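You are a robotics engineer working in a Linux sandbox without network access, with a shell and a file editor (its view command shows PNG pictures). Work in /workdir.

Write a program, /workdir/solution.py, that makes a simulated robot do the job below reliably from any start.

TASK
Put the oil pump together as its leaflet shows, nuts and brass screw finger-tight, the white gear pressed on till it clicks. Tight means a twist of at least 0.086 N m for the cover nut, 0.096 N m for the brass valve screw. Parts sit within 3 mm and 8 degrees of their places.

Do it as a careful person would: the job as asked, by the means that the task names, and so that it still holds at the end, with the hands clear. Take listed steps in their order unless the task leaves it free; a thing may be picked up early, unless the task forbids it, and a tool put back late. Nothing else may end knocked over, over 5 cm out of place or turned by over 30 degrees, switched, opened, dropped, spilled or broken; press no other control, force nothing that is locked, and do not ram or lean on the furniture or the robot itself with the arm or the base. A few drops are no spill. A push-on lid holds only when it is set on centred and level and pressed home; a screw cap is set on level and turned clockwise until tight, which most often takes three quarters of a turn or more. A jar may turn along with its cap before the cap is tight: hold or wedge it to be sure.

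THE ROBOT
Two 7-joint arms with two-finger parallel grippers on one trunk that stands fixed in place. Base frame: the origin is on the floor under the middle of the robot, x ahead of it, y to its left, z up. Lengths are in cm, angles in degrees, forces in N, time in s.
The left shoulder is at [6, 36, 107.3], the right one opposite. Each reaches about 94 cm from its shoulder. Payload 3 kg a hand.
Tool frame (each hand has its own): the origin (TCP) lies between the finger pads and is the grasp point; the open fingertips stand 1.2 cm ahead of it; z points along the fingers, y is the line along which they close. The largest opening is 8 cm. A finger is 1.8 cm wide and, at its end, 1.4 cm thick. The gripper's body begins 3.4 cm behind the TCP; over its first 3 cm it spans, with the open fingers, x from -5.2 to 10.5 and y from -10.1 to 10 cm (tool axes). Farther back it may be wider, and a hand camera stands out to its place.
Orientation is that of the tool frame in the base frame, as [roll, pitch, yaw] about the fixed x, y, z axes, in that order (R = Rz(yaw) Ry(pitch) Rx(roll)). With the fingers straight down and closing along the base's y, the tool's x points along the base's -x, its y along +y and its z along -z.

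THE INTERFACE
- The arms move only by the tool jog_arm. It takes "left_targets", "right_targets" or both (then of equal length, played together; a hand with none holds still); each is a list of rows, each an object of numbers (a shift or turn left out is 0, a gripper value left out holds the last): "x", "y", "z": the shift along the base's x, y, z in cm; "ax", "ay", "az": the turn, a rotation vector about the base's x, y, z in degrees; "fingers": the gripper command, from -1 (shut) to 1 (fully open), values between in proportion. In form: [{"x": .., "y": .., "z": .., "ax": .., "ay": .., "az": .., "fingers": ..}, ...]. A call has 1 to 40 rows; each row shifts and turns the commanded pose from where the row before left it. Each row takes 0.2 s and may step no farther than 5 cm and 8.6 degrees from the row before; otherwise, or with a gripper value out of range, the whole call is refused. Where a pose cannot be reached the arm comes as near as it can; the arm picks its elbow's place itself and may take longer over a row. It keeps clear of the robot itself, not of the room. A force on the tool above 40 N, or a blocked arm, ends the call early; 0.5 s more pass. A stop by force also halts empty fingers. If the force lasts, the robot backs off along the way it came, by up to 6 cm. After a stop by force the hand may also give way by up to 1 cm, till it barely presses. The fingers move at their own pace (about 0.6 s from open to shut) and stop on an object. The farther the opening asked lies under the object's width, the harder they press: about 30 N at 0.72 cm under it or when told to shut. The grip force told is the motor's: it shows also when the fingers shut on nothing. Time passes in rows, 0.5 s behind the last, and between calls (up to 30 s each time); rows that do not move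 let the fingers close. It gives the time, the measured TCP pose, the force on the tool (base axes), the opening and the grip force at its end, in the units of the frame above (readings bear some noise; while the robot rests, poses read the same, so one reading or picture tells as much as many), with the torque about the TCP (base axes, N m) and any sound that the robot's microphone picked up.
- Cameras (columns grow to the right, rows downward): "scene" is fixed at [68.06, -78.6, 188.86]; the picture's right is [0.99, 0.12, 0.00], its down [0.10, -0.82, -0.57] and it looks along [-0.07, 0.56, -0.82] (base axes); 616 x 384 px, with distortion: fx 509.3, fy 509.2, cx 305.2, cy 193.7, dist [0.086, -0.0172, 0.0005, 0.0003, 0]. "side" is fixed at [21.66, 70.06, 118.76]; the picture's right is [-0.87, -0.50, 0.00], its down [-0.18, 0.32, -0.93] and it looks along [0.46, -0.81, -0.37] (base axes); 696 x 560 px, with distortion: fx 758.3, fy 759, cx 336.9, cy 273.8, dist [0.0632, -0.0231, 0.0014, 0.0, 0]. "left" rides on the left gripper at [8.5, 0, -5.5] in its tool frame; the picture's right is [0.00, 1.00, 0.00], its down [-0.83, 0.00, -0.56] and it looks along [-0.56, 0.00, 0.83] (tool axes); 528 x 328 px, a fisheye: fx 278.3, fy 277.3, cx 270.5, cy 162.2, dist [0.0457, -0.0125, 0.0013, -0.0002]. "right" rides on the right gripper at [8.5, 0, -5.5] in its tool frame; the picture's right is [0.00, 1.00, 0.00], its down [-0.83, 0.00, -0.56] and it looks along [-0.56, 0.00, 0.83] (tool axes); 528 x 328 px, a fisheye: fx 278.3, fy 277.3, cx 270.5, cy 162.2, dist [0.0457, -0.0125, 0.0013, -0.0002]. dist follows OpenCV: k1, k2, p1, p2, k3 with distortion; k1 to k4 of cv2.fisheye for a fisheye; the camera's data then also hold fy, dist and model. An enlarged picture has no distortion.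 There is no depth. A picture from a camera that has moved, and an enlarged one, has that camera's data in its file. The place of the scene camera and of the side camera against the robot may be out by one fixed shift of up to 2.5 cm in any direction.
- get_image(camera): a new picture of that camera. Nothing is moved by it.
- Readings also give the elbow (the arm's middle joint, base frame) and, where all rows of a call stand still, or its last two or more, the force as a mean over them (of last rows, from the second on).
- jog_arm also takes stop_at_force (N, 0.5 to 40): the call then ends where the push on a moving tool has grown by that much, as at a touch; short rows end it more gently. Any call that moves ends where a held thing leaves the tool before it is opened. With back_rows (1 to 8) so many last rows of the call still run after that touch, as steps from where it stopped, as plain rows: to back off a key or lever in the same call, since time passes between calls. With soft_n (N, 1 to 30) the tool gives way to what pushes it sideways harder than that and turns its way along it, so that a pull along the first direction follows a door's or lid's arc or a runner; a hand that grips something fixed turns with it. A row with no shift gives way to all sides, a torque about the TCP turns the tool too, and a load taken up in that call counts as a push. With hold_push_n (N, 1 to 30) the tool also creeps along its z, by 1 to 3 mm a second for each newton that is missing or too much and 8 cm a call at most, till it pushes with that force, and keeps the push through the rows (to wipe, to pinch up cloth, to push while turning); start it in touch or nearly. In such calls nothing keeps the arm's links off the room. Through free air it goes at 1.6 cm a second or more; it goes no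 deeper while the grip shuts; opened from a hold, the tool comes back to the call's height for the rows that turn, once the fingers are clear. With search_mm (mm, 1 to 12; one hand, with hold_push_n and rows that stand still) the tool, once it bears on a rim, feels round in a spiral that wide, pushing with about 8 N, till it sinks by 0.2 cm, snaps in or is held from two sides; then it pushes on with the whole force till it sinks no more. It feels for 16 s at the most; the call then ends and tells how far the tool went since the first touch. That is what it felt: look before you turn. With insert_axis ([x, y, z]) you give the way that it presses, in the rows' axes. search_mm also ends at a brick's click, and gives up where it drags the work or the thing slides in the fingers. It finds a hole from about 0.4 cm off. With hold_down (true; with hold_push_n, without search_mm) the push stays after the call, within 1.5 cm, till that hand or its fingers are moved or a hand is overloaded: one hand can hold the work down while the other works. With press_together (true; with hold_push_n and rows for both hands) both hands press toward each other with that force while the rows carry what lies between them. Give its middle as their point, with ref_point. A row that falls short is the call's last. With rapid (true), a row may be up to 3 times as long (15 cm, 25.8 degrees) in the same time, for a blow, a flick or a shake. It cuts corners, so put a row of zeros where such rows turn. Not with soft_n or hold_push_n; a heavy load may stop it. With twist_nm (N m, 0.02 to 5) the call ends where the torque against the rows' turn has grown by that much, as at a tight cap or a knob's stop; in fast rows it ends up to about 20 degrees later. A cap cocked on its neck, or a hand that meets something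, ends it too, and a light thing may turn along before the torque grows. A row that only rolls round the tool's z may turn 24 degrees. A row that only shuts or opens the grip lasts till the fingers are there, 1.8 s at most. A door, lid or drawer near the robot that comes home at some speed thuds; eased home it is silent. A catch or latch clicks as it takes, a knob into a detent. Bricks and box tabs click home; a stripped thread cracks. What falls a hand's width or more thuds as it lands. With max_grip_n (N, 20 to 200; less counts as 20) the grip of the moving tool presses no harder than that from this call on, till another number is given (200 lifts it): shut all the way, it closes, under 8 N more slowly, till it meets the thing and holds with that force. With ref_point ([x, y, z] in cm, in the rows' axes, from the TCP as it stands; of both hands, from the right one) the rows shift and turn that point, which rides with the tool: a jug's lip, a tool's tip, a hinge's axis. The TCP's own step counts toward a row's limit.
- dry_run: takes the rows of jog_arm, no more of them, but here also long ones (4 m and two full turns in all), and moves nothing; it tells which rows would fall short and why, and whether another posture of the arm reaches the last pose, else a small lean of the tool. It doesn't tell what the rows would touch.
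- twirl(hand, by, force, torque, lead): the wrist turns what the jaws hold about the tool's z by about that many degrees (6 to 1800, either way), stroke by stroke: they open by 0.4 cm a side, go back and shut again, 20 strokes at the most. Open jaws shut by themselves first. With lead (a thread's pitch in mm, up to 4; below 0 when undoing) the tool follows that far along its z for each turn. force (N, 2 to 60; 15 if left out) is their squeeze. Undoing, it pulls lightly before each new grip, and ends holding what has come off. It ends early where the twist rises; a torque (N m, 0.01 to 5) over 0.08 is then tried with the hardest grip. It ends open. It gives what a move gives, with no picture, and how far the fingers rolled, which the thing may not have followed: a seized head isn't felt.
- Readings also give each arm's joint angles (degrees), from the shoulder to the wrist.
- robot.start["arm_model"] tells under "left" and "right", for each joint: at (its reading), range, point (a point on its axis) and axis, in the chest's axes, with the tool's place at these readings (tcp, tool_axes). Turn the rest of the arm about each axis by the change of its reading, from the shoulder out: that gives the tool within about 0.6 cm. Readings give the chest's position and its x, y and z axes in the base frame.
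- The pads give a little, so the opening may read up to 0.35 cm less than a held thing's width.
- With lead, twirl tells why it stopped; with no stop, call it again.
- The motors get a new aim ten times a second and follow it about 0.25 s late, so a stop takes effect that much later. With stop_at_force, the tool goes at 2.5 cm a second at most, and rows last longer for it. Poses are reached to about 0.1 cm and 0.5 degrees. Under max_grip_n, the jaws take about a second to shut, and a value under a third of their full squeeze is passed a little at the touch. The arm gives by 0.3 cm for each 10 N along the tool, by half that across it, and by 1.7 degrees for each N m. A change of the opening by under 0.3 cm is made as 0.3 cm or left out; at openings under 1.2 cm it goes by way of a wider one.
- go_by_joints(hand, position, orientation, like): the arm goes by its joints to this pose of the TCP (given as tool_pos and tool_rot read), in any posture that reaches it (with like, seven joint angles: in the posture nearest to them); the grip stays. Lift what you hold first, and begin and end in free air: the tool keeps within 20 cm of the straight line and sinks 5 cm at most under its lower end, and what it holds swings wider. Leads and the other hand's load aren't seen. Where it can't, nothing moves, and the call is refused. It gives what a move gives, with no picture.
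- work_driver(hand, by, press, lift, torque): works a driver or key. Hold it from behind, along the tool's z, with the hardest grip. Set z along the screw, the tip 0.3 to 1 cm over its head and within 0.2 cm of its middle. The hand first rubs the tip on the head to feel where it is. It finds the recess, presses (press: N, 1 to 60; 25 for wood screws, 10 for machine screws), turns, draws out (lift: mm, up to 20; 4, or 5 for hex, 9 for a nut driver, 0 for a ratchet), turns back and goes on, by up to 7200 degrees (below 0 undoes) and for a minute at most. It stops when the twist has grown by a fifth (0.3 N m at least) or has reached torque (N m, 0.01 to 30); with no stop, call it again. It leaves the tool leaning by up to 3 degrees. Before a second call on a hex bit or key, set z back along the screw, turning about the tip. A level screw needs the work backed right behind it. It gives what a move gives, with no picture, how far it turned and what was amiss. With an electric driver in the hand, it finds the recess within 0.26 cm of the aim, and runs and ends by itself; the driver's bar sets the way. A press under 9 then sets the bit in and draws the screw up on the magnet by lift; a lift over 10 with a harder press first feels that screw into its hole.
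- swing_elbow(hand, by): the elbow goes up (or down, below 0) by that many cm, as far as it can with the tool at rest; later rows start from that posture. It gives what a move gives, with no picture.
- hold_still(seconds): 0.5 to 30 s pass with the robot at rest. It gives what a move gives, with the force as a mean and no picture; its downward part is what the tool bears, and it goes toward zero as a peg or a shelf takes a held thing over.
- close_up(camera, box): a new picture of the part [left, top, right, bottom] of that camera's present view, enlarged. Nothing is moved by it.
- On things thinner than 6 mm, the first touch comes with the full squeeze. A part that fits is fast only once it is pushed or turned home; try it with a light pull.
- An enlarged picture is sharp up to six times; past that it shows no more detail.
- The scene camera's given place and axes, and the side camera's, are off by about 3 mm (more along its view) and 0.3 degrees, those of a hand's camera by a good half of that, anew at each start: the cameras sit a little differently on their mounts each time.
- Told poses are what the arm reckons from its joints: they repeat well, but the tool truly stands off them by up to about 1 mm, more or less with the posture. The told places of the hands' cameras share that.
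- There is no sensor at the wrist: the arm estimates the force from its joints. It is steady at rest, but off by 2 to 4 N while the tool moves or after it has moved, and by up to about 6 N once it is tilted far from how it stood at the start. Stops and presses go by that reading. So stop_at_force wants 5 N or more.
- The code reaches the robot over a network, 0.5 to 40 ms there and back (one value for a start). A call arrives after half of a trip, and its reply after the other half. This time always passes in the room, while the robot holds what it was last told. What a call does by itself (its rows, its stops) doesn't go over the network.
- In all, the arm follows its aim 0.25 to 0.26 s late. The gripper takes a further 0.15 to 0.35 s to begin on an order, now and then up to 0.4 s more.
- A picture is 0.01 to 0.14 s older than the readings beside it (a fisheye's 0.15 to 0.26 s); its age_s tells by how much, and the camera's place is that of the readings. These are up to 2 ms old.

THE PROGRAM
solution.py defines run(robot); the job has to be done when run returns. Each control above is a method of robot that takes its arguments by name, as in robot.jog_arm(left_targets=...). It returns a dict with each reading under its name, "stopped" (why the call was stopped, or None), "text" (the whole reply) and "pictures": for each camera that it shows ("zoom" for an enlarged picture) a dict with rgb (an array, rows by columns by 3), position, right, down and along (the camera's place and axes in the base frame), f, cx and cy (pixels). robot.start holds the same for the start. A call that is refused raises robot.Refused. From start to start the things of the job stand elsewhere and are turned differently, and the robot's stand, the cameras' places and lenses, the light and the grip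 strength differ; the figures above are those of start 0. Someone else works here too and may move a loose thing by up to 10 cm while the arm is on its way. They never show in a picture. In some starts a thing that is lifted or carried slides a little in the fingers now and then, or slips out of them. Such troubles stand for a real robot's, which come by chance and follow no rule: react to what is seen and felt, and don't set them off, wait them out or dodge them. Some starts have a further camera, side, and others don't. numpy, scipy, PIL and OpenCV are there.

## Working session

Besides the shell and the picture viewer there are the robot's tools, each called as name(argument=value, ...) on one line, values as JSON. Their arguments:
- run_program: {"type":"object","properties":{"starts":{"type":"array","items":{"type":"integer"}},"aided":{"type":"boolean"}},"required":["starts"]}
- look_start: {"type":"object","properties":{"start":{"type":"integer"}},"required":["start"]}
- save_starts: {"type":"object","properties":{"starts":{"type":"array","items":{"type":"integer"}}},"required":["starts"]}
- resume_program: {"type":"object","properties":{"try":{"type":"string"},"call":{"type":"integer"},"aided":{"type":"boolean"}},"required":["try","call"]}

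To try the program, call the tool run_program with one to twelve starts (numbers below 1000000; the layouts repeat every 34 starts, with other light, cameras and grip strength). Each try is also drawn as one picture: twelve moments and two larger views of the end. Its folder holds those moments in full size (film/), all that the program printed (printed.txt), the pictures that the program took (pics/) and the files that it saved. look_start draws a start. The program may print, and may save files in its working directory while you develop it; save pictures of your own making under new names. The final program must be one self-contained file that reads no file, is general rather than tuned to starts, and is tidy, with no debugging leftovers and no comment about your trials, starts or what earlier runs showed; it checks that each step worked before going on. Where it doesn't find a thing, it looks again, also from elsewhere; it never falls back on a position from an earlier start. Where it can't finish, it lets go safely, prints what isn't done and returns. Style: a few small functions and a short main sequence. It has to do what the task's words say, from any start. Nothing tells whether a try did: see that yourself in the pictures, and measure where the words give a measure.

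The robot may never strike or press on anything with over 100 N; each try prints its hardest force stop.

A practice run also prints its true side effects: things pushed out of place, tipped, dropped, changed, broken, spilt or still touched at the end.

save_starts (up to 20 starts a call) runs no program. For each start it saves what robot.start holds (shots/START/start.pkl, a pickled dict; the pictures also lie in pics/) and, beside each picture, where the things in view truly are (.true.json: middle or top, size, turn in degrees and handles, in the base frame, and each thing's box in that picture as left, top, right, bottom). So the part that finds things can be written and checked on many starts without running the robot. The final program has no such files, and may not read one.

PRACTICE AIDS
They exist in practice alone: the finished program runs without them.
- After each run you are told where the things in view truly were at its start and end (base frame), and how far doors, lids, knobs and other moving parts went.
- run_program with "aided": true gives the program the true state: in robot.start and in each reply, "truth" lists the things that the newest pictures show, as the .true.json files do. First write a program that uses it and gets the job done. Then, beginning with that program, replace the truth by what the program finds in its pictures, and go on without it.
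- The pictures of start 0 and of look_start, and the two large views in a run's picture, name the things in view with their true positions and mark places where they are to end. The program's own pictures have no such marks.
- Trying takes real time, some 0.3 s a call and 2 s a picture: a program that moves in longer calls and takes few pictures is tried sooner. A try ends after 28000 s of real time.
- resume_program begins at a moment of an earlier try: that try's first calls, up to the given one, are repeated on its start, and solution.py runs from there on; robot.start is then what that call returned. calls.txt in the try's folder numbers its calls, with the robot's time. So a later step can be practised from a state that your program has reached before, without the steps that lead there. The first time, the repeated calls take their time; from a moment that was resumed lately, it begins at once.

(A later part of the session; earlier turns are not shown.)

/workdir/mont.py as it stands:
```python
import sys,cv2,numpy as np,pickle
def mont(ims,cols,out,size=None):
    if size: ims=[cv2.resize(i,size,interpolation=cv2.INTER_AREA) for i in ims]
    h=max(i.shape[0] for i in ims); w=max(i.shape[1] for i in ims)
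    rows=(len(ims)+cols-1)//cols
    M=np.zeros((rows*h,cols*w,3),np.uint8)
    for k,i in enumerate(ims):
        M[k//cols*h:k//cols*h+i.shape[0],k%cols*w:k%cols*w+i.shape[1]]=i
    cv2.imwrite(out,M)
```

run_program(starts=[0,6,7,24], aided=true)

```text
start 0: the program ran to its end; ended at 35 s after 33 calls; force stops 0; side effects: none; picture: runs/016_start0/film.png
truly, at the start (base frame, cm): outer rotor middle [62.7, -18.0, 75.9], turned -109.0 degrees; inner rotor middle [74.9, 28.8, 74.7], turned -81.0 degrees; pump shaft middle [77.0, 21.5, 78.3], turned -90.0 degrees; pump cover middle [74.5, -23.8, 76.0], turned 123.0 degrees; relief plunger middle [76.7, 6.2, 76.1], turned -119.0 degrees; blue relief spring middle [77.8, 14.0, 76.1], turned 37.0 degrees; cover nut middle [66.6, -9.0, 75.7], turned 40.0 degrees; cover nut middle [83.7, -35.7, 74.8], turned 64.0 degrees; white drive gear middle [63.2, -32.1, 75.9], turned -116.0 degrees; brass valve screw middle [65.6, 12.1, 76.1], turned -55.0 degrees; oil pump body middle [75.7, -5.0, 78.2], turned -90.0 degrees; oil pump leaflet middle [93.1, -5.0, 87.3], turned -90.0 degrees
truly, at the end (base frame, cm): outer rotor middle [62.7, -18.0, 75.9], turned -109.0 degrees; inner rotor middle [74.9, 28.8, 74.7], turned -81.0 degrees; pump shaft middle [77.0, 21.5, 78.3], turned -90.0 degrees; pump cover middle [74.5, -23.8, 76.0], turned 123.0 degrees; relief plunger middle [76.7, 6.2, 76.1], turned -119.0 degrees; blue relief spring middle [77.8, 14.0, 76.1], turned 37.0 degrees; cover nut middle [66.6, -9.0, 75.7], turned 40.0 degrees; cover nut middle [83.7, -35.7, 74.8], turned 64.0 degrees; white drive gear middle [63.2, -32.1, 75.9], turned -116.0 degrees; brass valve screw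 middle [65.6, 12.1, 76.1], turned -55.0 degrees; bucket tappet middle [48.7, -62.5, 75.1], turned -90.0 degrees; bucket tappet middle [54.5, -62.5, 75.1], turned -90.0 degrees; red exhaust camshaft middle [61.8, -66.5, 77.4], turned -90.0 degrees; blue inlet camshaft middle [70.2, -66.5, 77.4], turned -90.0 degrees; camshaft rest middle [66.0, -67.3, 75.5], turned -90.0 degrees
cal left [-0.021 -0.158  0.197] [-0.083  0.07   0.041] 0.8143065428320949
cal right [0.036 0.18  0.081] [ 0.064 -0.077  0.033] 0.8289067962838671

start 6: the program ran to its end; ended at 33 s after 33 calls; force stops 0; side effects: none; picture: runs/016_start6/film.png
truly, at the start (base frame, cm): outer rotor middle [68.1, 14.1, 75.9], turned -161.0 degrees; inner rotor middle [59.1, 12.1, 75.9], turned -78.0 degrees; pump shaft middle [72.0, 21.5, 78.3], turned -90.0 degrees; pump cover middle [67.5, -22.8, 76.0], turned -98.0 degrees; relief plunger middle [69.9, 6.5, 76.1], turned 14.0 degrees; blue relief spring middle [65.1, 19.6, 76.1], turned 149.0 degrees; cover nut middle [68.9, -43.9, 74.5], turned 90.0 degrees; cover nut middle [72.7, -32.8, 75.7], turned -25.0 degrees; white drive gear middle [66.6, -31.4, 75.9], turned -169.0 degrees; brass valve screw middle [59.9, -5.7, 76.1], turned -29.0 degrees; oil pump body middle [70.7, -5.0, 78.2], turned -90.0 degrees; oil pump leaflet middle [87.9, -7.9, 87.3], turned -89.0 degrees; blue inlet camshaft middle [65.2, -66.5, 77.4], turned -90.0 degrees
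truly, at the end (base frame, cm): outer rotor middle [68.1, 14.1, 75.9], turned -161.0 degrees; inner rotor middle [59.1, 12.1, 75.9], turned -78.0 degrees; pump shaft middle [72.0, 21.5, 78.3], turned -90.0 degrees; pump cover middle [67.5, -22.8, 76.0], turned -98.0 degrees; relief plunger middle [69.9, 6.5, 76.1], turned 14.0 degrees; blue relief spring middle [65.1, 19.6, 76.1], turned 149.0 degrees; cover nut middle [68.9, -43.9, 74.5], turned 90.0 degrees; cover nut middle [72.7, -32.8, 75.7], turned -25.0 degrees; white drive gear middle [66.6, -31.4, 75.9], turned -169.0 degrees; brass valve screw middle [59.9, -5.7, 76.1], turned -29.0 degrees; bucket tappet middle [43.7, -62.5, 75.1], turned -90.0 degrees; bucket tappet middle [49.5, -62.5, 75.1], turned -90.0 degrees; red exhaust camshaft middle [56.8, -66.5, 77.4], turned -90.0 degrees; blue inlet camshaft middle [65.2, -66.5, 77.4], turned -90.0 degrees; camshaft rest middle [61.0, -67.3, 75.5], turned -90.0 degrees
cal left [ 0.193  0.062 -0.08 ] [-0.074  0.004  0.05 ] 0.8319001259348043
cal right [-0.047  0.073  0.217] [ 0.038 -0.043  0.051] 0.8467769718879787

start 7: the program ran to its end; ended at 34 s after 33 calls; force stops 0; side effects: none; picture: runs/016_start7/film.png
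truly, at the start (base frame, cm): outer rotor middle [75.5, 8.1, 75.9], turned -71.0 degrees; inner rotor middle [88.7, 17.0, 75.1], turned -49.0 degrees; pump shaft middle [82.0, 11.5, 78.3], turned -90.0 degrees; pump cover middle [72.3, -30.7, 76.0], turned -2.0 degrees; relief plunger middle [81.8, 21.5, 74.9], turned 156.0 degrees; blue relief spring middle [80.3, 1.4, 76.1], turned 7.0 degrees; cover nut middle [71.4, -50.5, 74.5], turned 163.0 degrees; cover nut middle [84.2, -25.3, 75.7], turned -112.0 degrees; white drive gear middle [78.9, -40.5, 75.9], turned -102.0 degrees; brass valve screw middle [74.8, -2.7, 76.1], turned 107.0 degrees
truly, at the end (base frame, cm): outer rotor middle [75.5, 8.1, 75.9], turned -71.0 degrees; inner rotor middle [88.7, 17.0, 75.1], turned -49.0 degrees; pump shaft middle [82.0, 11.5, 78.3], turned -90.0 degrees; pump cover middle [72.3, -30.7, 76.0], turned -2.0 degrees; relief plunger middle [81.8, 21.5, 74.9], turned 156.0 degrees; blue relief spring middle [80.3, 1.4, 76.1], turned 7.0 degrees; cover nut middle [71.4, -50.5, 74.5], turned 163.0 degrees; cover nut middle [84.2, -25.3, 75.7], turned -112.0 degrees; white drive gear middle [78.9, -40.5, 75.9], turned -102.0 degrees; brass valve screw middle [74.8, -2.7, 76.1], turned 107.0 degrees; bucket tappet middle [53.7, -72.5, 75.1], turned -90.0 degrees; bucket tappet middle [59.5, -72.5, 75.1], turned -90.0 degrees
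cal left [-0.037 -0.17  -0.006] [-0.121  0.    -0.022] 0.774898485539519
   #13 jog_arm t=12.0 {} [72.49, -3.1, 94.75] [0.2, 0.5, 0.9] [0.21, -0.05, -0.09] 7.99 ['left hand out of reach, approached as far as the arm can: row 8 (row 8: the arm is stretched; short by 3.6 cm and 1.0 degrees)'] []
cal right [-0.012  0.078  0.184] [0.117 0.011 0.173] 0.824181070052178

start 24: the program ran to its end; ended at 30 s after 33 calls; force stops 0; side effects: none; picture: runs/016_start24/film.png
truly, at the start (base frame, cm): outer rotor middle [60.8, 11.1, 75.9], turned -114.0 degrees; inner rotor middle [56.0, -3.7, 75.9], turned 166.0 degrees; pump shaft middle [67.0, 21.5, 78.3], turned -90.0 degrees; pump cover middle [62.7, -18.1, 76.0], turned -105.0 degrees; relief plunger middle [72.6, 27.1, 74.6], turned 163.0 degrees; blue relief spring middle [56.5, 16.8, 76.1], turned -67.0 degrees; cover nut middle [68.5, -27.8, 75.7], turned 103.0 degrees; cover nut middle [50.8, -16.5, 74.5], turned 6.0 degrees; white drive gear middle [55.9, -38.5, 75.3], turned -175.0 degrees; brass valve screw middle [69.9, 8.5, 76.1], turned 13.0 degrees; oil pump body middle [65.7, -5.0, 78.2], turned -90.0 degrees; oil pump leaflet middle [83.1, -5.0, 87.3], turned -90.0 degrees
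truly, at the end (base frame, cm): outer rotor middle [60.8, 11.1, 75.9], turned -114.0 degrees; inner rotor middle [56.0, -3.7, 75.9], turned 166.0 degrees; pump shaft middle [67.0, 21.5, 78.3], turned -90.0 degrees; pump cover middle [62.7, -18.1, 76.0], turned -105.0 degrees; relief plunger middle [72.6, 27.1, 74.6], turned 163.0 degrees; blue relief spring middle [56.5, 16.8, 76.1], turned -67.0 degrees; cover nut middle [68.5, -27.8, 75.7], turned 103.0 degrees; cover nut middle [50.8, -16.5, 74.5], turned 6.0 degrees; white drive gear middle [55.9, -38.5, 75.3], turned -175.0 degrees; brass valve screw middle [69.9, 8.5, 76.1], turned 13.0 degrees; bucket tappet middle [44.5, -62.5, 75.1], turned -90.0 degrees; bucket tappet middle [38.7, -62.5, 75.1], turned -90.0 degrees; red exhaust camshaft middle [51.8, -66.5, 77.4], turned -90.0 degrees; blue inlet camshaft middle [60.2, -66.5, 77.4], turned -90.0 degrees; camshaft rest middle [56.0, -67.3, 75.5], turned -90.0 degrees
cal left [-0.144  0.016  0.092] [-0.043 -0.001 -0.156] 0.8260089481155148
cal right [-0.144  0.07   0.163] [ 0.171  0.008 -0.065] 0.8147390620188947
```

```bash
cd /workdir; python3 - <<'E'
from mont import *
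ims=[]
for s in (0,6,7,24):
    for n in ['wide_right','over_left','sv_right1','sv_right0','sv_left0','sv_left1']:
        i=cv2.imread(f'runs/016_start{s}/{n}.png'); 
        if s==0: print(i.shape)
        k=330/max(i.shape[:2]); ims.append(cv2.resize(i,None,fx=k,fy=k,interpolation=cv2.INTER_AREA))
mont(ims,6,'v/a.png')
E
```

```text
(528, 528, 3)
(528, 528, 3)
(528, 528, 3)
(528, 528, 3)
(528, 528, 3)
(528, 528, 3)
```

View /workdir/v/a.png

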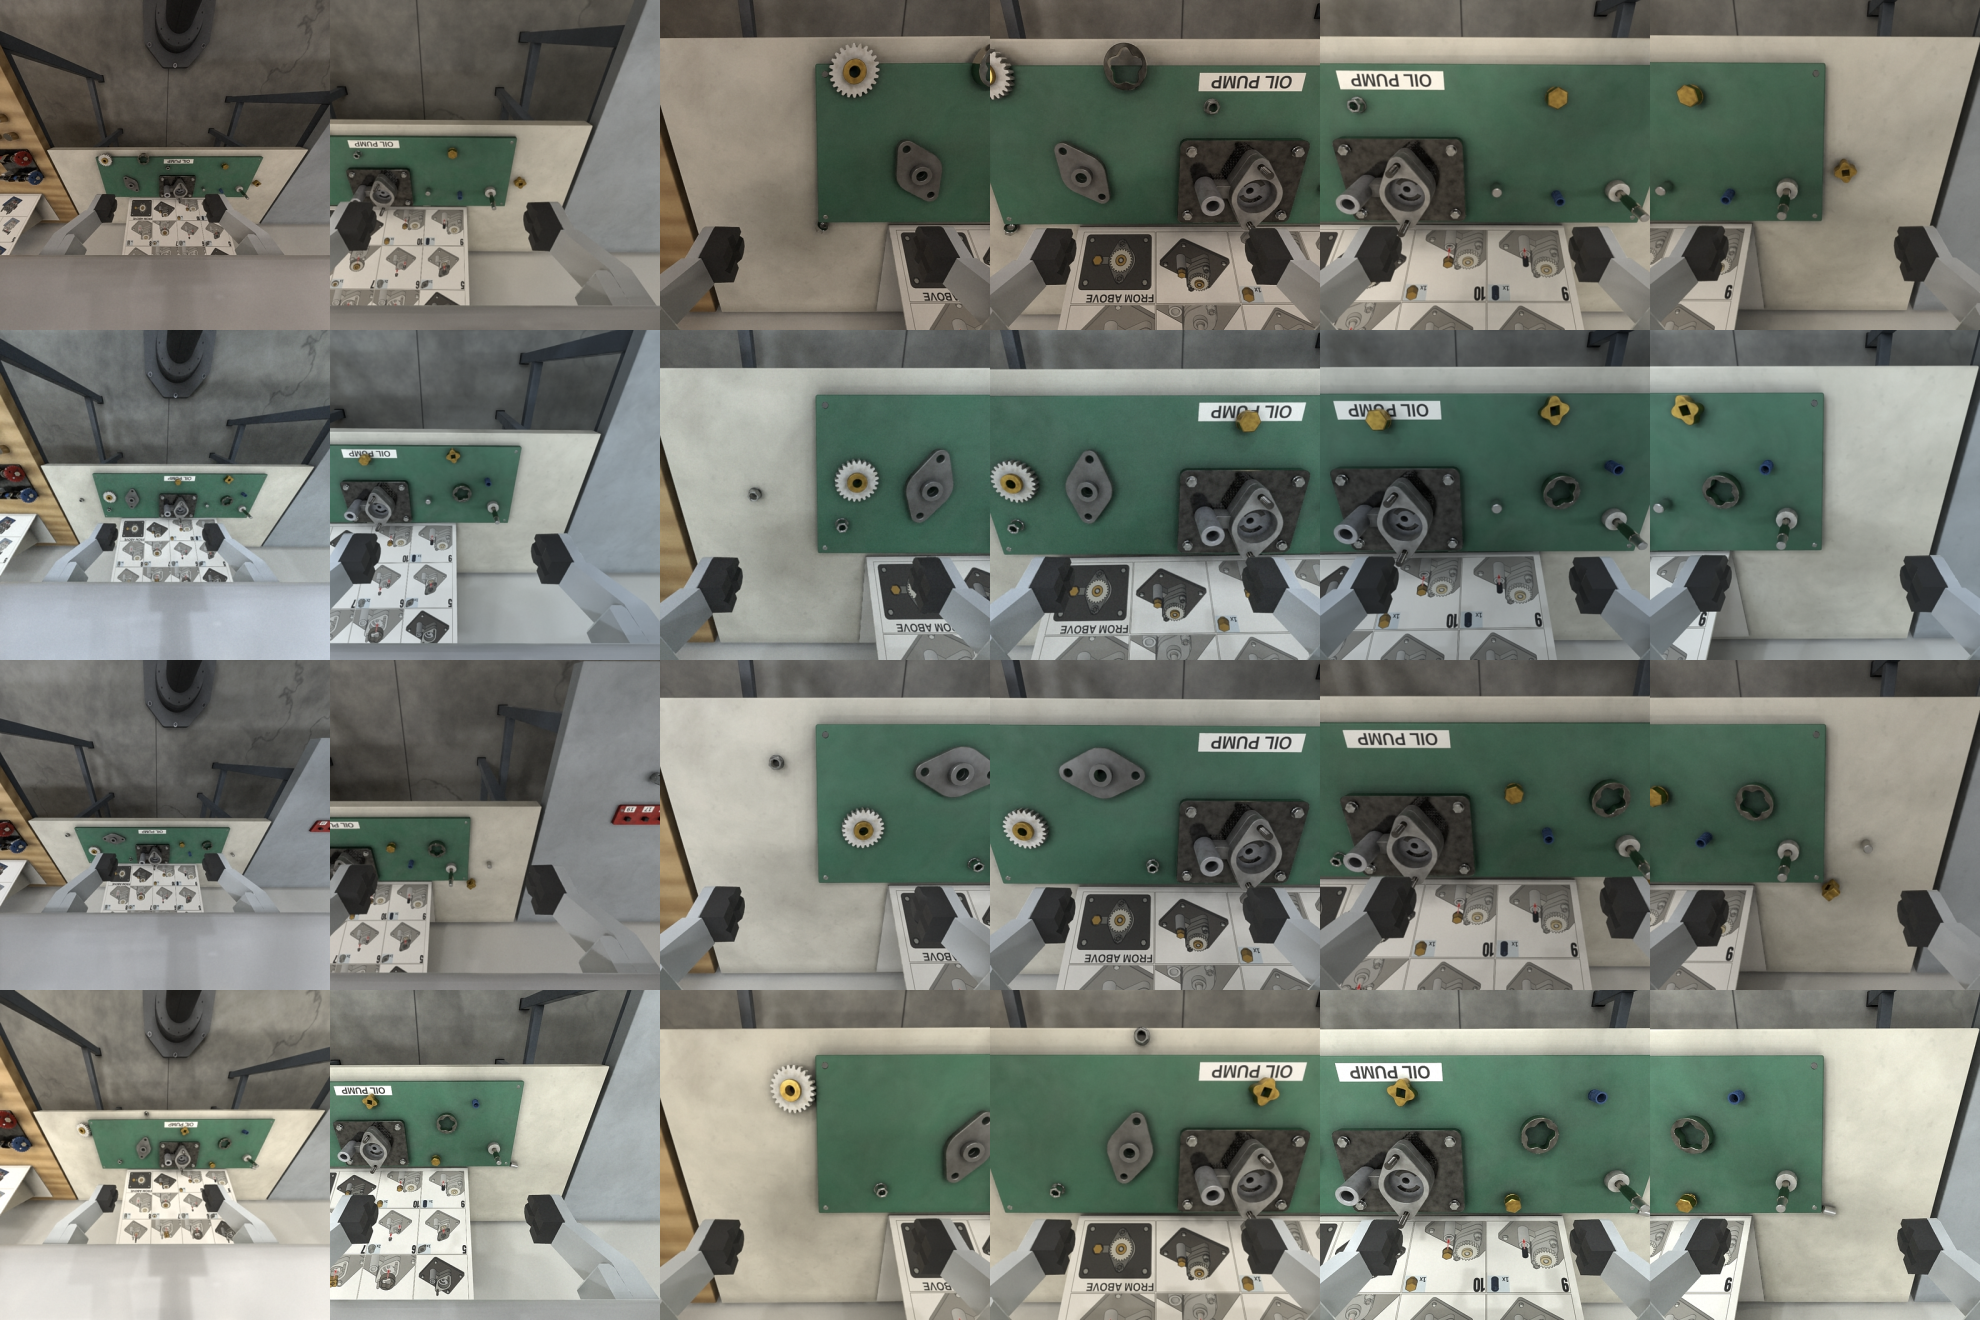

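```bash
cd /workdir; ls; ls src runs; cat src/a_geom.py
```

```text
ba.py
base.py
build.py
core.py
dev.py
fit1.py
fit2.py
fit3.py
fit4.py
m.py
mont.py
mounts0.pkl
pics
runs
shots
showstarts.py
showstarts2.py
solution.py
src
start0
starts.txt
v
runs:
003_start0
004_start0
005_start0
006_start0
007_start4
008_start4
009_start4
010_start4
011_start4
012_start4
013_start4
014_start4
015_start4
016_start0
016_start24
016_start6
016_start7

src:
a_geom.py
b_vision.py
c_parts.py
d_motion.py
t1.py
t2.py
t3.py
t4.py
t_common.py
import cv2
import numpy as np
from scipy.spatial.transform import Rotation

# ---------------------------------------------------------------- poses (4 x 4, cm and degrees)

UP = np.array([0., 0., 1.])


def pose(at=(0, 0, 0), turn=(0, 0, 0)):
    """The pose at a point, turned by a rotation vector."""
    T = np.eye(4)
    T[:3, :3] = cv2.Rodrigues(np.radians(np.array(turn, float)))[0]
    T[:3, 3] = at
    return T


def spin(degrees):
    return pose(turn=(0, 0, degrees))


def inv(T):
    return np.linalg.inv(T)


def carry(T, points):
    return np.asarray(points) @ T[:3, :3].T + T[:3, 3]


def turn_between(A, B):
    """The rotation vector, in base axes, that turns A into B."""
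    return Rotation.from_matrix(B[:3, :3] @ A[:3, :3].T).as_rotvec(degrees=True)


def tilt(T):
    return np.degrees(np.arccos(np.clip(T[2, 2], -1, 1)))


def heading(T):
    return np.degrees(np.arctan2(T[1, 0] - T[0, 1], T[0, 0] + T[1, 1]))


def wrap(degrees, period=360):
    return (degrees + period / 2) % period - period / 2


def unit(v):
    return v / np.maximum(np.linalg.norm(v, axis=-1, keepdims=True), 1e-9)


# ---------------------------------------------------------------- shapes, built of bevelled prisms

ANGLES = np.radians(np.arange(360))
RAYS = np.stack([np.cos(ANGLES), np.sin(ANGLES)], 1)


def disc(diameter):
    return np.full(360, diameter / 2)


def polygon(sides, across_flats):
    """A regular polygon with a flat facing x."""
    return across_flats / 2 / np.cos(wrap(ANGLES, 2 * np.pi / sides))


def hull(*circles):
    """The convex hull of circles (x, y, radius)."""
    support = np.max([RAYS @ (x, y) + r for x, y, r in circles], 0)
    return np.min(support / np.maximum(RAYS @ RAYS.T, 1e-6), 1)


def slab(x, y, corner=0.):
    return hull(*[(i * (x / 2 - corner), j * (y / 2 - corner), corner) for i in (-1, 1) for j in (-1, 1)])


def lobed(count, *harmonics):
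    """An outline with one of its lobes toward x."""
    return sum(a * np.cos(k * count * ANGLES) for k, a in enumerate(harmonics))


class Prism:
    """An outline (its radius at each degree) drawn out along z: a solid, or a hole in the solids."""

    def __init__(self, radii, z0, z1, bevel=(0, 0), at=(0, 0), hole=False):
        self.radii, self.z0, self.z1, self.bevel, self.hole = radii, z0, z1, bevel, hole
        self.at = np.array(at, float)
        self.outline = radii[:, None] * RAYS + self.at
        self.tangent = unit(np.roll(self.outline, -1, 0) - np.roll(self.outline, 1, 0))
        self.normal = self.tangent[:, ::-1] * (1, -1)
        self.slant = (-1 if hole else 1) / np.maximum((self.normal * RAYS).sum(1), .5)

    def contains(self, p, slack):
        x, y, z = p[:, 0] - self.at[0], p[:, 1] - self.at[1], p[:, 2]
        rho = np.hypot(x, y)
        inside = (z > self.z0 - slack) & (z < self.z1 + slack) & (rho < self.radii.max() + .3)
        near = np.flatnonzero(inside)
        i = np.rint(np.degrees(np.arctan2(y[near], x[near]))).astype(int) % 360
        cut = np.maximum(self.bevel[0] - (z[near] - self.z0), self.bevel[1] - (self.z1 - z[near])).clip(0)
        inside[near] = rho[near] < self.radii[i] - cut * self.slant[i] + slack * np.abs(self.slant[i])
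        return inside

    def rims(self, spacing):
        """Points and tangents along the edges of both ends."""
        run = np.cumsum(np.linalg.norm(self.outline - np.roll(self.outline, 1, 0), axis=1))
        i = np.unique(np.searchsorted(run, np.arange(0, run[-1], spacing)))
        low, high = self.bevel
        for z, cut in sorted({(self.z0, low), (self.z0 + low, 0), (self.z1 - high, 0), (self.z1, high)}):
            xy = self.outline[i] - (cut * self.slant[i])[:, None] * RAYS[i]
            yield np.c_[xy, np.full(len(i), z), self.tangent[i], np.zeros(len(i))]

    def flanks(self, eye, spacing):
        """Points and tangents along the lines where the side turns away from the eye."""
        facing = ((eye[:2] - self.outline) * self.normal).sum(1) > 0
        z = np.arange(self.z0 + self.bevel[0] + spacing / 2, self.z1 - self.bevel[1], spacing)
        for i in np.flatnonzero(facing != np.roll(facing, 1)):
            yield np.c_[np.tile(self.outline[i], (len(z), 1)), z, np.tile(UP, (len(z), 1))]


class Shape:
    """Solid prisms less the holes that follow them, and further edges given as lines (from, to)."""

    def __init__(self, *prisms, spacing=.1, lines=()):
        self.prisms, self.spacing = prisms, spacing
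        rims = [rim for p in prisms for rim in p.rims(spacing)]
        for a, b in np.array(lines, float):
            count = int(np.linalg.norm(b - a) / spacing) + 1
            rims.append(np.c_[np.linspace(a, b, count), np.tile(unit(b - a), (count, 1))])
        self.rims = np.concatenate(rims)
        self.size = np.linalg.norm(np.ptp(self.rims[:, :3], axis=0))

    def contains(self, points, slack=-.012):
        inside = np.zeros(len(points), bool)
        for p in self.prisms:
            if p.hole:
                inside[inside] = ~p.contains(points[inside], -slack)
            else:
                inside |= p.contains(points, slack)
        return inside

    def hides(self, points, eye, slack=-.012):
        steps = np.geomspace(.04, self.size + 1, 20)
        rays = points[:, None] + unit(eye - points)[:, None] * steps[:, None]
        return self.contains(rays.reshape(-1, 3), slack).reshape(-1, len(steps)).any(1)

    def edges(self, eye, stride=1):
        """The edge points and tangents seen from the eye, all in the shape's own frame."""
        flanks = [line for p in self.prisms for line in p.flanks(eye, self.spacing)]
        edges = np.concatenate([self.rims] + flanks)[::stride]
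        return edges[~self.hides(edges[:, :3], eye)]
```

```bash
cd /workdir; cat src/b_vision.py src/c_parts.py
```

```text
# ---------------------------------------------------------------- fitting shapes to pictures

class View:
    """An enlarged (distortion-free) picture with its camera's pose and its colour gradients."""

    def __init__(self, picture, camera, covers=()):
        self.camera = camera
        self.f, self.centre = picture['f'], np.array([picture['cx'], picture['cy']])
        self.rgb, self.covers = picture['rgb'], list(covers)
        smooth = cv2.GaussianBlur(np.sqrt(self.rgb.astype(np.float32) + 6), (0, 0), .9)
        self.gx, self.gy = (cv2.Sobel(smooth, -1, *d, scale=1 / 8) for d in ((1, 0), (0, 1)))

    @property
    def eye(self):
        return self.camera[:3, 3]

    def pixels(self, points):
        p = (points - self.eye) @ self.camera[:3, :3]
        return self.f * p[..., :2] / p[..., 2:] + self.centre

    def ray(self, pixel):
        return unit(self.camera[:3, :3] @ np.r_[(pixel - self.centre) / self.f, 1])

    def scale(self, point):
        """Pixels to the centimetre at this point."""
        return self.f / np.linalg.norm(point - self.eye)

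    def shows(self, pixels, margin=3):
        return ((pixels > margin) & (pixels < np.array(self.rgb.shape[1::-1]) - 1 - margin)).all(-1)

    def edges(self, shape, T, stride=1):
        """The points of the shape's visible edges, their pixels and their normals in the picture."""
        edges = shape.edges(carry(inv(T), self.eye), stride)
        points, tangents = carry(T, edges[:, :3]), edges[:, 3:] @ T[:3, :3].T
        pixels = self.pixels(points)
        seen = self.shows(pixels)
        for cover, C in self.covers:
            if cover is not shape:
                seen[seen] = ~cover.hides(carry(inv(C), points[seen]), carry(inv(C), self.eye))
        along = unit(self.pixels(points + .01 * tangents) - pixels)
        return points[seen], pixels[seen], along[seen, ::-1] * (1, -1)

    def crossings(self, pixels, normals, reach):
        """The offsets and strengths of the picture's edges that cross each normal."""
        s = np.arange(-int(reach) - 2, int(reach) + 3, dtype=float)
        at = (pixels[:, None] + s[:, None] * normals[:, None]).astype(np.float32)
        gx, gy = (cv2.remap(g, at, None, cv2.INTER_LINEAR) for g in (self.gx, self.gy))
        nx, ny = normals[:, :1, None], normals[:, 1:, None]
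        across, along = np.linalg.norm(gx * nx + gy * ny, axis=2), np.linalg.norm(gx * ny - gy * nx, axis=2)
        a, g, b = across[:, :-2], across[:, 1:-1], across[:, 2:]
        peak = (g > a) & (g >= b) & (g > 2 * along[:, 1:-1])
        return s[1:-1] + peak * .5 * (a - b) / np.minimum(a - 2 * g + b, -1e-6), peak * g ** 2 / (g ** 2 + .15 ** 2)


def agreement(shape, T, views, width=1.3):
    """How much of the shape's outline the pictures show: 0 to 1."""
    hits = [np.zeros(20)]
    for view in views:
        _, pixels, normals = view.edges(shape, T)
        if len(pixels):
            offsets, strengths = view.crossings(pixels, normals, 3 * width)
            hits.append((strengths * np.exp(-.5 * (offsets / width) ** 2)).max(1))
    return np.concatenate(hits).mean()


def pulls(offsets, strengths, moved, width):
    """Where the nearby edges draw each outline point, and how surely."""
    w = strengths * np.exp(-.5 * ((offsets - moved[:, None]) / width) ** 2)
    total = w.sum(1)
    return (w * offsets).sum(1) / (total + 1e-9), total / (total + .15)


def refine(shape, T, views, slack, blurs=(.1, .05, .025, 0), prior=None):
    """Slides the shape onto the pictures' edges. It may stray from the prior pose by about slack:
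    cm along and degrees about the prior's x, y and z. Blurs (cm) run from coarse to fine."""
    prior = T if prior is None else prior
    axes, firmness = prior[:3, :3], np.diag(1 / np.array(slack, float) ** 2)
    for blur in blurs:
        rows = []
        for view in views:
            points, pixels, normals = view.edges(shape, T, 2 if blur > .04 else 1)
            if len(points):
                width = max(blur * view.scale(T[:3, 3]), .9)
                moves = [np.tile(a, (len(points), 1)) for a in axes.T]
                moves += [np.radians(np.cross(a, points - T[:3, 3])) for a in axes.T]
                J = np.stack([((view.pixels(points + .01 * m) - pixels) * normals).sum(1) * 100 for m in moves], 1)
                rows.append((J, width, *view.crossings(pixels, normals, 3 * width)))
        strayed, step = np.r_[T[:3, 3] - prior[:3, 3], turn_between(prior, T)].reshape(2, 3) @ axes, np.zeros(6)
        for _ in range(8):
            A, b = firmness.copy(), -firmness @ strayed.ravel()
            for J, width, offsets, strengths in rows:
                aim, sure = pulls(offsets, strengths, J @ step, width)
                weighted = J.T * sure / (10 * width ** 2)
                A, b = A + weighted @ J, b + weighted @ aim
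            step = np.linalg.solve(A, b)
        T = pose(T[:3, 3] + axes @ step[:3], axes @ step[3:]) @ pose(-T[:3, 3]) @ T
    return T


# ---------------------------------------------------------------- the pump's parts (origin: the middle of the foot)

TABLE, MAT = 74., 75.2
POCKET, VALVE, STUDS = (0, .256), (0, -5.), ((-3.6, 0), (3.6, 0))
FLOOR, FLANGE, STUD_TOP, TOWER = 2.6, 4.02, 6.1, 5.85
FLANGE_OUTLINE = hull((0, 0, 2.8), *[(x, -POCKET[1], 1) for x, _ in STUDS])
TEETH = np.interp(np.abs(wrap(np.arange(360), 15)), (2.3, 5.8), (2.5, 2.15))

BODY = Shape(Prism(FLANGE_OUTLINE, 2.55, FLANGE, (0, .06), POCKET), Prism(FLANGE_OUTLINE, 1.2, 2.55, at=POCKET),
             Prism(disc(4.29), FLOOR, FLANGE, (0, .05), POCKET, hole=True), Prism(disc(.8), 1.3, FLOOR, hole=True),
             *[Prism(disc(.76), FLANGE, STUD_TOP, at=stud) for stud in STUDS],
             Prism(disc(2.4), 1.2, TOWER, (0, .06), VALVE), Prism(disc(1.28), 1.3, TOWER, (0, .1), VALVE, hole=True),
             Prism(slab(11.2, 14.6, .8), 0, 1.2, (0, .05), (0, -.8)))
OUTER = Shape(Prism(disc(4.2), 0, 1.4, (.04, .04)), Prism(lobed(5, 1.52, .217, -.007), 0, 1.4, (.04, .04), hole=True))
INNER = Shape(Prism(lobed(4, 1.2, .218), 0, 1.4, (.04, .04)), Prism(polygon(4, .89), 0, 1.4, (.04, .04), hole=True),
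              spacing=.07)
SHAFT = Shape(Prism(disc(.77), 0, 1.52), Prism(polygon(4, .75), 1.52, 2.93), Prism(disc(1.19), 2.93, 4.85, (.08, .08)),
              Prism(disc(1), 4.85, 6.25, (0, .1)), spacing=.05)
HOLDER = Shape(Prism(disc(2.6), 0, 1, (0, .03)), Prism(disc(1.04), 0, 1, hole=True))
COVER = Shape(Prism(hull((0, 0, 2.7), *[(x, y, 1) for x, y in STUDS]), 0, .9, (.06, .06)),
              Prism(disc(2.4), .9, 1.7, (0, .05)), Prism(disc(1.29), 0, 1.7, (0, .05), hole=True),
              *[Prism(disc(.88), 0, .9, (0, .06), stud, hole=True) for stud in STUDS])
NUT = Shape(Prism(disc(1.7), 0, .235, (.04, .04)), Prism(polygon(6, 1.3), .235, 1.13, (0, .06)),
            Prism(disc(.86), 0, 1.13, (.06, .06), hole=True), spacing=.05)
GEAR = Shape(Prism(TEETH, 0, .85), Prism(disc(2.3), .85, 1.38, (0, .04)),
             Prism(disc(1.06), 0, 1.38, (.04, .04), hole=True))
PLUNGER = Shape(Prism(disc(1.2), 0, 1.8, (.1, .1)), spacing=.04)
SPRING = Shape(Prism(disc(1.2), 0, 1.9), Prism(disc(.93), 0, 1.9, hole=True), spacing=.04)
SCREW = Shape(Prism(disc(1.25), 0, .69), Prism(disc(2.08), .69, .83, (.04, .04)),
              Prism(polygon(6, 1.9), .83, 1.85, (0, .087)), spacing=.05)
```

```bash
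cd /workdir; cat src/d_motion.py src/t_common.py; cat build.py m.py
```

```text
# ---------------------------------------------------------------- the hands

DOWN = pose(turn=(0, 180, 0))
CAMERA = np.array([[0, -.827, -.5622, 8.5], [1, 0, 0, 0], [0, -.5622, .827, -5.52], [0, 0, 0, 1]])
ROW = ('x', 'y', 'z', 'ax', 'ay', 'az')


def tool_at(point, yaw, lean=0):
    """The tool pointing down. At yaw 0 its camera is on the robot's side; lean tips the fingers away from it."""
    return pose(point) @ spin(yaw) @ DOWN @ pose(turn=(0, -lean, 0))


class Hand:
    def __init__(self, robot, side):
        self.robot, self.side, self.mount = robot, side, CAMERA
        self.take(robot.start)
        self.aim = self.pose
        self.lens = robot.get_image(camera=side)['pictures'][side]

    def take(self, reply):
        read = lambda name: np.array(reply[f'{self.side}_{name}'], float)
        self.pose = pose(read('tool_pos'), Rotation.from_euler('xyz', read('tool_rot'), True).as_rotvec(True))
        self.force, self.torque, self.width = read('wrist_force'), read('torque'), read('gripper_width')
        self.joints, self.stopped, self.reply = read('joint angles'), reply['stopped'], reply

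    def jog(self, rows, **options):
        self.take(self.robot.jog_arm(**{self.side + '_targets': rows}, **options))

    def rest(self, seconds=.5):
        self.take(self.robot.hold_still(seconds=seconds))

    def move(self, *path, step=4.5, opening=None, free=True, **options):
        rows = []
        if free:
            self.aim = self.pose
        for T in path:
            change = np.r_[T[:3, 3] - self.aim[:3, 3], turn_between(self.aim, T)]
            count = int(max(np.linalg.norm(change[:3]) / step, np.linalg.norm(change[3:]) / 8)) + 1
            rows += [dict(zip(ROW, (change / count).tolist()))] * count
            self.aim = T
        if opening is not None:
            rows[0] = dict(rows[0], fingers=opening / 4 - 1)
        for first in range(0, len(rows), 40):
            self.jog(rows[first:first + 40], **options)
            if self.stopped:
                self.aim = self.pose
                return False
        return True

    def shift(self, *by, **options):
        return self.move(pose(by) @ self.aim, free=False, **options)

    def fingers(self, opening, **options):
        self.jog([{'fingers': opening / 4 - 1}], **options)

    def look(self, point, radius, covers=()):
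        """An enlarged picture of what lies within the radius of the point."""
        camera = self.pose @ self.mount
        p = carry(inv(camera), point)
        lens = self.lens
        off = np.arctan2(np.hypot(*p[:2]), p[2])
        middle = (lens['cx'], lens['cy']) + lens['f'] * off * (1 + lens['dist'][0] * off ** 2) * unit(p[:2])
        half = max(lens['f'] * radius / np.linalg.norm(p), 44)
        size = np.array(lens['rgb'].shape[1::-1])
        box = np.r_[(middle - half).clip(0, size - 30), (middle + half).clip(30, size)].astype(int).tolist()
        return View(self.robot.close_up(camera=self.side, box=box)['pictures']['zoom'], camera, covers)


import pickle, time, re
np.set_printoptions(precision=3, suppress=True, linewidth=160)
FINGER_LINES = np.array([((.66, .15, 1.125), (.66, 1.3, 1.125)), ((.87, .95, -.5), (.87, .95, .65)), ((-.8, .83, -.58), (.8, .83, -.58)),
    ((-.87, .1, -.57), (-.87, .7, -.57)), ((.87, 1.435, -.5), (.87, 1.435, .65))])
def finger_edges(width):
    return Shape(lines=[(l + (0, width / 2, 0)) * (1, s, 1) for l in FINGER_LINES for s in (1, -1)], spacing=.03)
def jaws(width):
    return Shape(*[Prism(slab(1.8, t), z0, z1, at=(0, s * (width + t) / 2)) for s in (1, -1) for t, z0, z1 in ((1.45, -.6, 1.15), (2.2, -3.4, -.6))], spacing=1)
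N=[0]
def draw(view,items,name):
    im=view.rgb[:,:,::-1].copy()
    for shape,T in items:
        _,px,_=view.edges(shape,T)
        for u in px:
            cv2.circle(im,tuple(np.rint(u*8).astype(int).tolist()),6,(0,0,255),-1,cv2.LINE_AA,3)
    N[0]+=1
    cv2.imwrite('%03d_%s.png'%(N[0],name),im)
    pickle.dump(dict(rgb=view.rgb,f=view.f,cx=view.centre[0],cy=view.centre[1],camera=view.camera,poses=[T for s,T in items]),open('%03d_%s.pkl'%(N[0],name),'wb'))
def P(T): return '%s yaw %.1f tilt %.1f'%(T[:3,3].round(3),heading(T),tilt(T))
class Spy:
    def __init__(s,robot): s.r=robot; s.start=robot.start; s.Refused=robot.Refused; s.n=0; s.h='left'; s.loud=False; s.truth=robot.start.get('truth')
    def __getattr__(s,name):
        def call(**k):
            r=getattr(s.r,name)(**k); s.n+=1
            if r.get('truth'): s.truth=r['truth']
            extra=[l for l in r['text'].split('\n') if not re.match(r'(t|left_|right_|chest)[a-z_ ]*:',l) and l.strip() and 'joints allow' not in l]
            if name not in('close_up','get_image') and (extra or s.loud):
                s.h=h='left' if 'left_targets' in k or k.get('hand')=='left' else 'right' if name!='hold_still' else s.h
                print('   #%d %s t=%s'%(s.n,name,r.get('t')),{a:b for a,b in k.items() if 'targets' not in a},r.get(h+'_tool_pos'),r.get(h+'_wrist_force'),r.get(h+'_torque'),r.get(h+'_gripper_width'),extra,[q for q in r if not re.match('left|right|chest|t$|text|stopped|pictures|truth',q)])
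            return r
        return call
def calibrate(hand):
    hand.rest()
    shape=finger_edges(hand.width)
    views=[hand.look(carry(hand.pose,(0,s*4.7,.3)),2.2) for s in(-1,1)]
    T=refine(shape,hand.pose,views,(.25,.25,.25,.2,.2,.2),(.2,.1,.05,.025,0))
    for v in views: draw(v,[(shape,T)],'cal')
    D=inv(hand.pose)@T
    print('cal',hand.side,D[:3,3],turn_between(np.eye(4),D),agreement(shape,T,views))
    hand.mount=inv(T)@hand.pose@hand.mount
def truths(robot):
    robot.get_image(camera='scene'); out={}
    for t in robot.start['truth']+robot.truth:
        out.setdefault(t['name'],{})[tuple(t['centre'])]=t
    return {k:list(v.values()) for k,v in out.items()}
def tpose(t,off=0): return pose(t['centre'][:2]+[t['foot_top_z'][0]],(0,0,t['yaw']+off))
def fit(hand,shape,T,radius,name,slack=(.3,.3,.1,.3,.3,5),covers=(),blurs=(.15,.1,.05,.025,0),height=.7):
    v=hand.look(carry(T,(0,0,height)),radius,[(jaws(hand.width),hand.pose),*covers])
    T1=refine(shape,T,[v],slack,blurs); draw(v,[(shape,T1)],name)
    print('fit',name,P(T1),'d',T1[:3,3]-T[:3,3],'agree %.2f'%agreement(shape,T1,[v]))
    return T1
def travel(hand,T,z=86):
    a,b=hand.aim.copy(),T.copy(); a[2,3]=max(a[2,3],z); b[2,3]=max(b[2,3],z)
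    hand.move(a,b,T); hand.rest()
def pick(hand,shape,T,yaw,tip,name,width,radius=3,grip=200,lean=0):
    """tip: height of fingertips over the part's foot"""
    G=tool_at(carry(T,(0,0,tip)),yaw,lean)@pose((0,0,-1.15))
    hand.fingers(min(8,width+1.6))
    travel(hand,pose((0,0,3.5))@G)
    T1=fit(hand,shape,T,radius,name)
    G=pose(T1[:3,3]-T[:3,3],(0,0,0))@G; G=pose(G[:3,3])@spin(wrap(heading(T1)-heading(T)))@pose(-G[:3,3])@G
    hand.move(G,step=1.5); hand.rest()
    hand.fingers(0,max_grip_n=grip); hand.rest()
    print('width',hand.width,'force',hand.force)
    held=inv(hand.pose)@T1; held[1,3]=0
    hand.shift(0,0,3,step=1.5)
    return held
def hover(hand,shape,held,B,goal,clear,name,radius=3.5,covers=()):
    """goal in body frame; returns updated held and B"""
    travel(hand,pose((0,0,clear))@B@goal@inv(held))
    for k in range(2):
        H=fit(hand,shape,hand.pose@held,radius,name+'_held',(.15,.15,.15,2,2,3),blurs=(.1,.05,.025,0))
        held=inv(hand.pose)@H
        B=fit(hand,BODY,B,6,name+'_body',(.2,.2,.2,.2,.2,.5),[(shape,H),*covers],(.1,.05,.025,0),height=4)
        want=pose((0,0,clear))@B@goal
        err=want[:3,3]-H[:3,3]; print('err',err,turn_between(H,want))
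        D=want@inv(H)
        hand.move(D@hand.pose); hand.rest()
    return held,B
def screw(hand,c,foot,tip,af,yaw,lean,span,pitch=.125,grip=200):
    """hand holds the part at yaw; c axis xy"""
    def at(y,z): return pose((*c[:2],z+tip))@spin(y)@DOWN@pose(turn=(0,-lean,0))@pose((0,0,-1.15))
    total=0
    for stroke in range(60):
        w=hand.width
        for k in range(1,int(span/20)+1):
            foot-=pitch/18
            hand.move(at(yaw-20*k,foot),free=False); total+=20
            if hand.width>w+.05 or hand.stopped:
                print('tight after',total,hand.width,hand.torque,hand.stopped,foot); hand.fingers(af+.6); hand.shift(0,0,2); return
        print('stroke',stroke,total,w,hand.width,hand.force,hand.torque)
        hand.fingers(af+.55)
        hand.move(at(yaw-span,foot+1.),at(yaw-span/2,foot+1.),at(yaw,foot+1.)); hand.move(at(yaw,foot)); print('   off',hand.pose[:3,3]-hand.aim[:3,3])
        hand.fingers(0,max_grip_n=grip)
        if hand.width>w+.05: print('regrip wide',hand.width)
import sys
parts=sys.argv[1:]
open('/workdir/solution.py','w').write(''.join(open(f'/workdir/src/{p}.py').read() for p in parts))
compile(open('/workdir/solution.py').read(),'solution.py','exec')
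import sys,glob
from mont import *
# usage: m.py out cols dir pat1 pat2...
out,cols,d=sys.argv[1],int(sys.argv[2]),sys.argv[3]
fs=[]
for p in sys.argv[4:]: fs+=sorted(glob.glob(f'{d}/{p}.png'))
ims=[]
for f in fs:
    i=cv2.imread(f); cv2.putText(i,f.split('/')[-1][:-4],(4,16),0,.55,(0,255,255),1); ims.append(i)
import os
sz=os.environ.get('SZ')
mont(ims,cols,'v/'+out+'.png',(int(sz),int(sz)) if sz else None)
```

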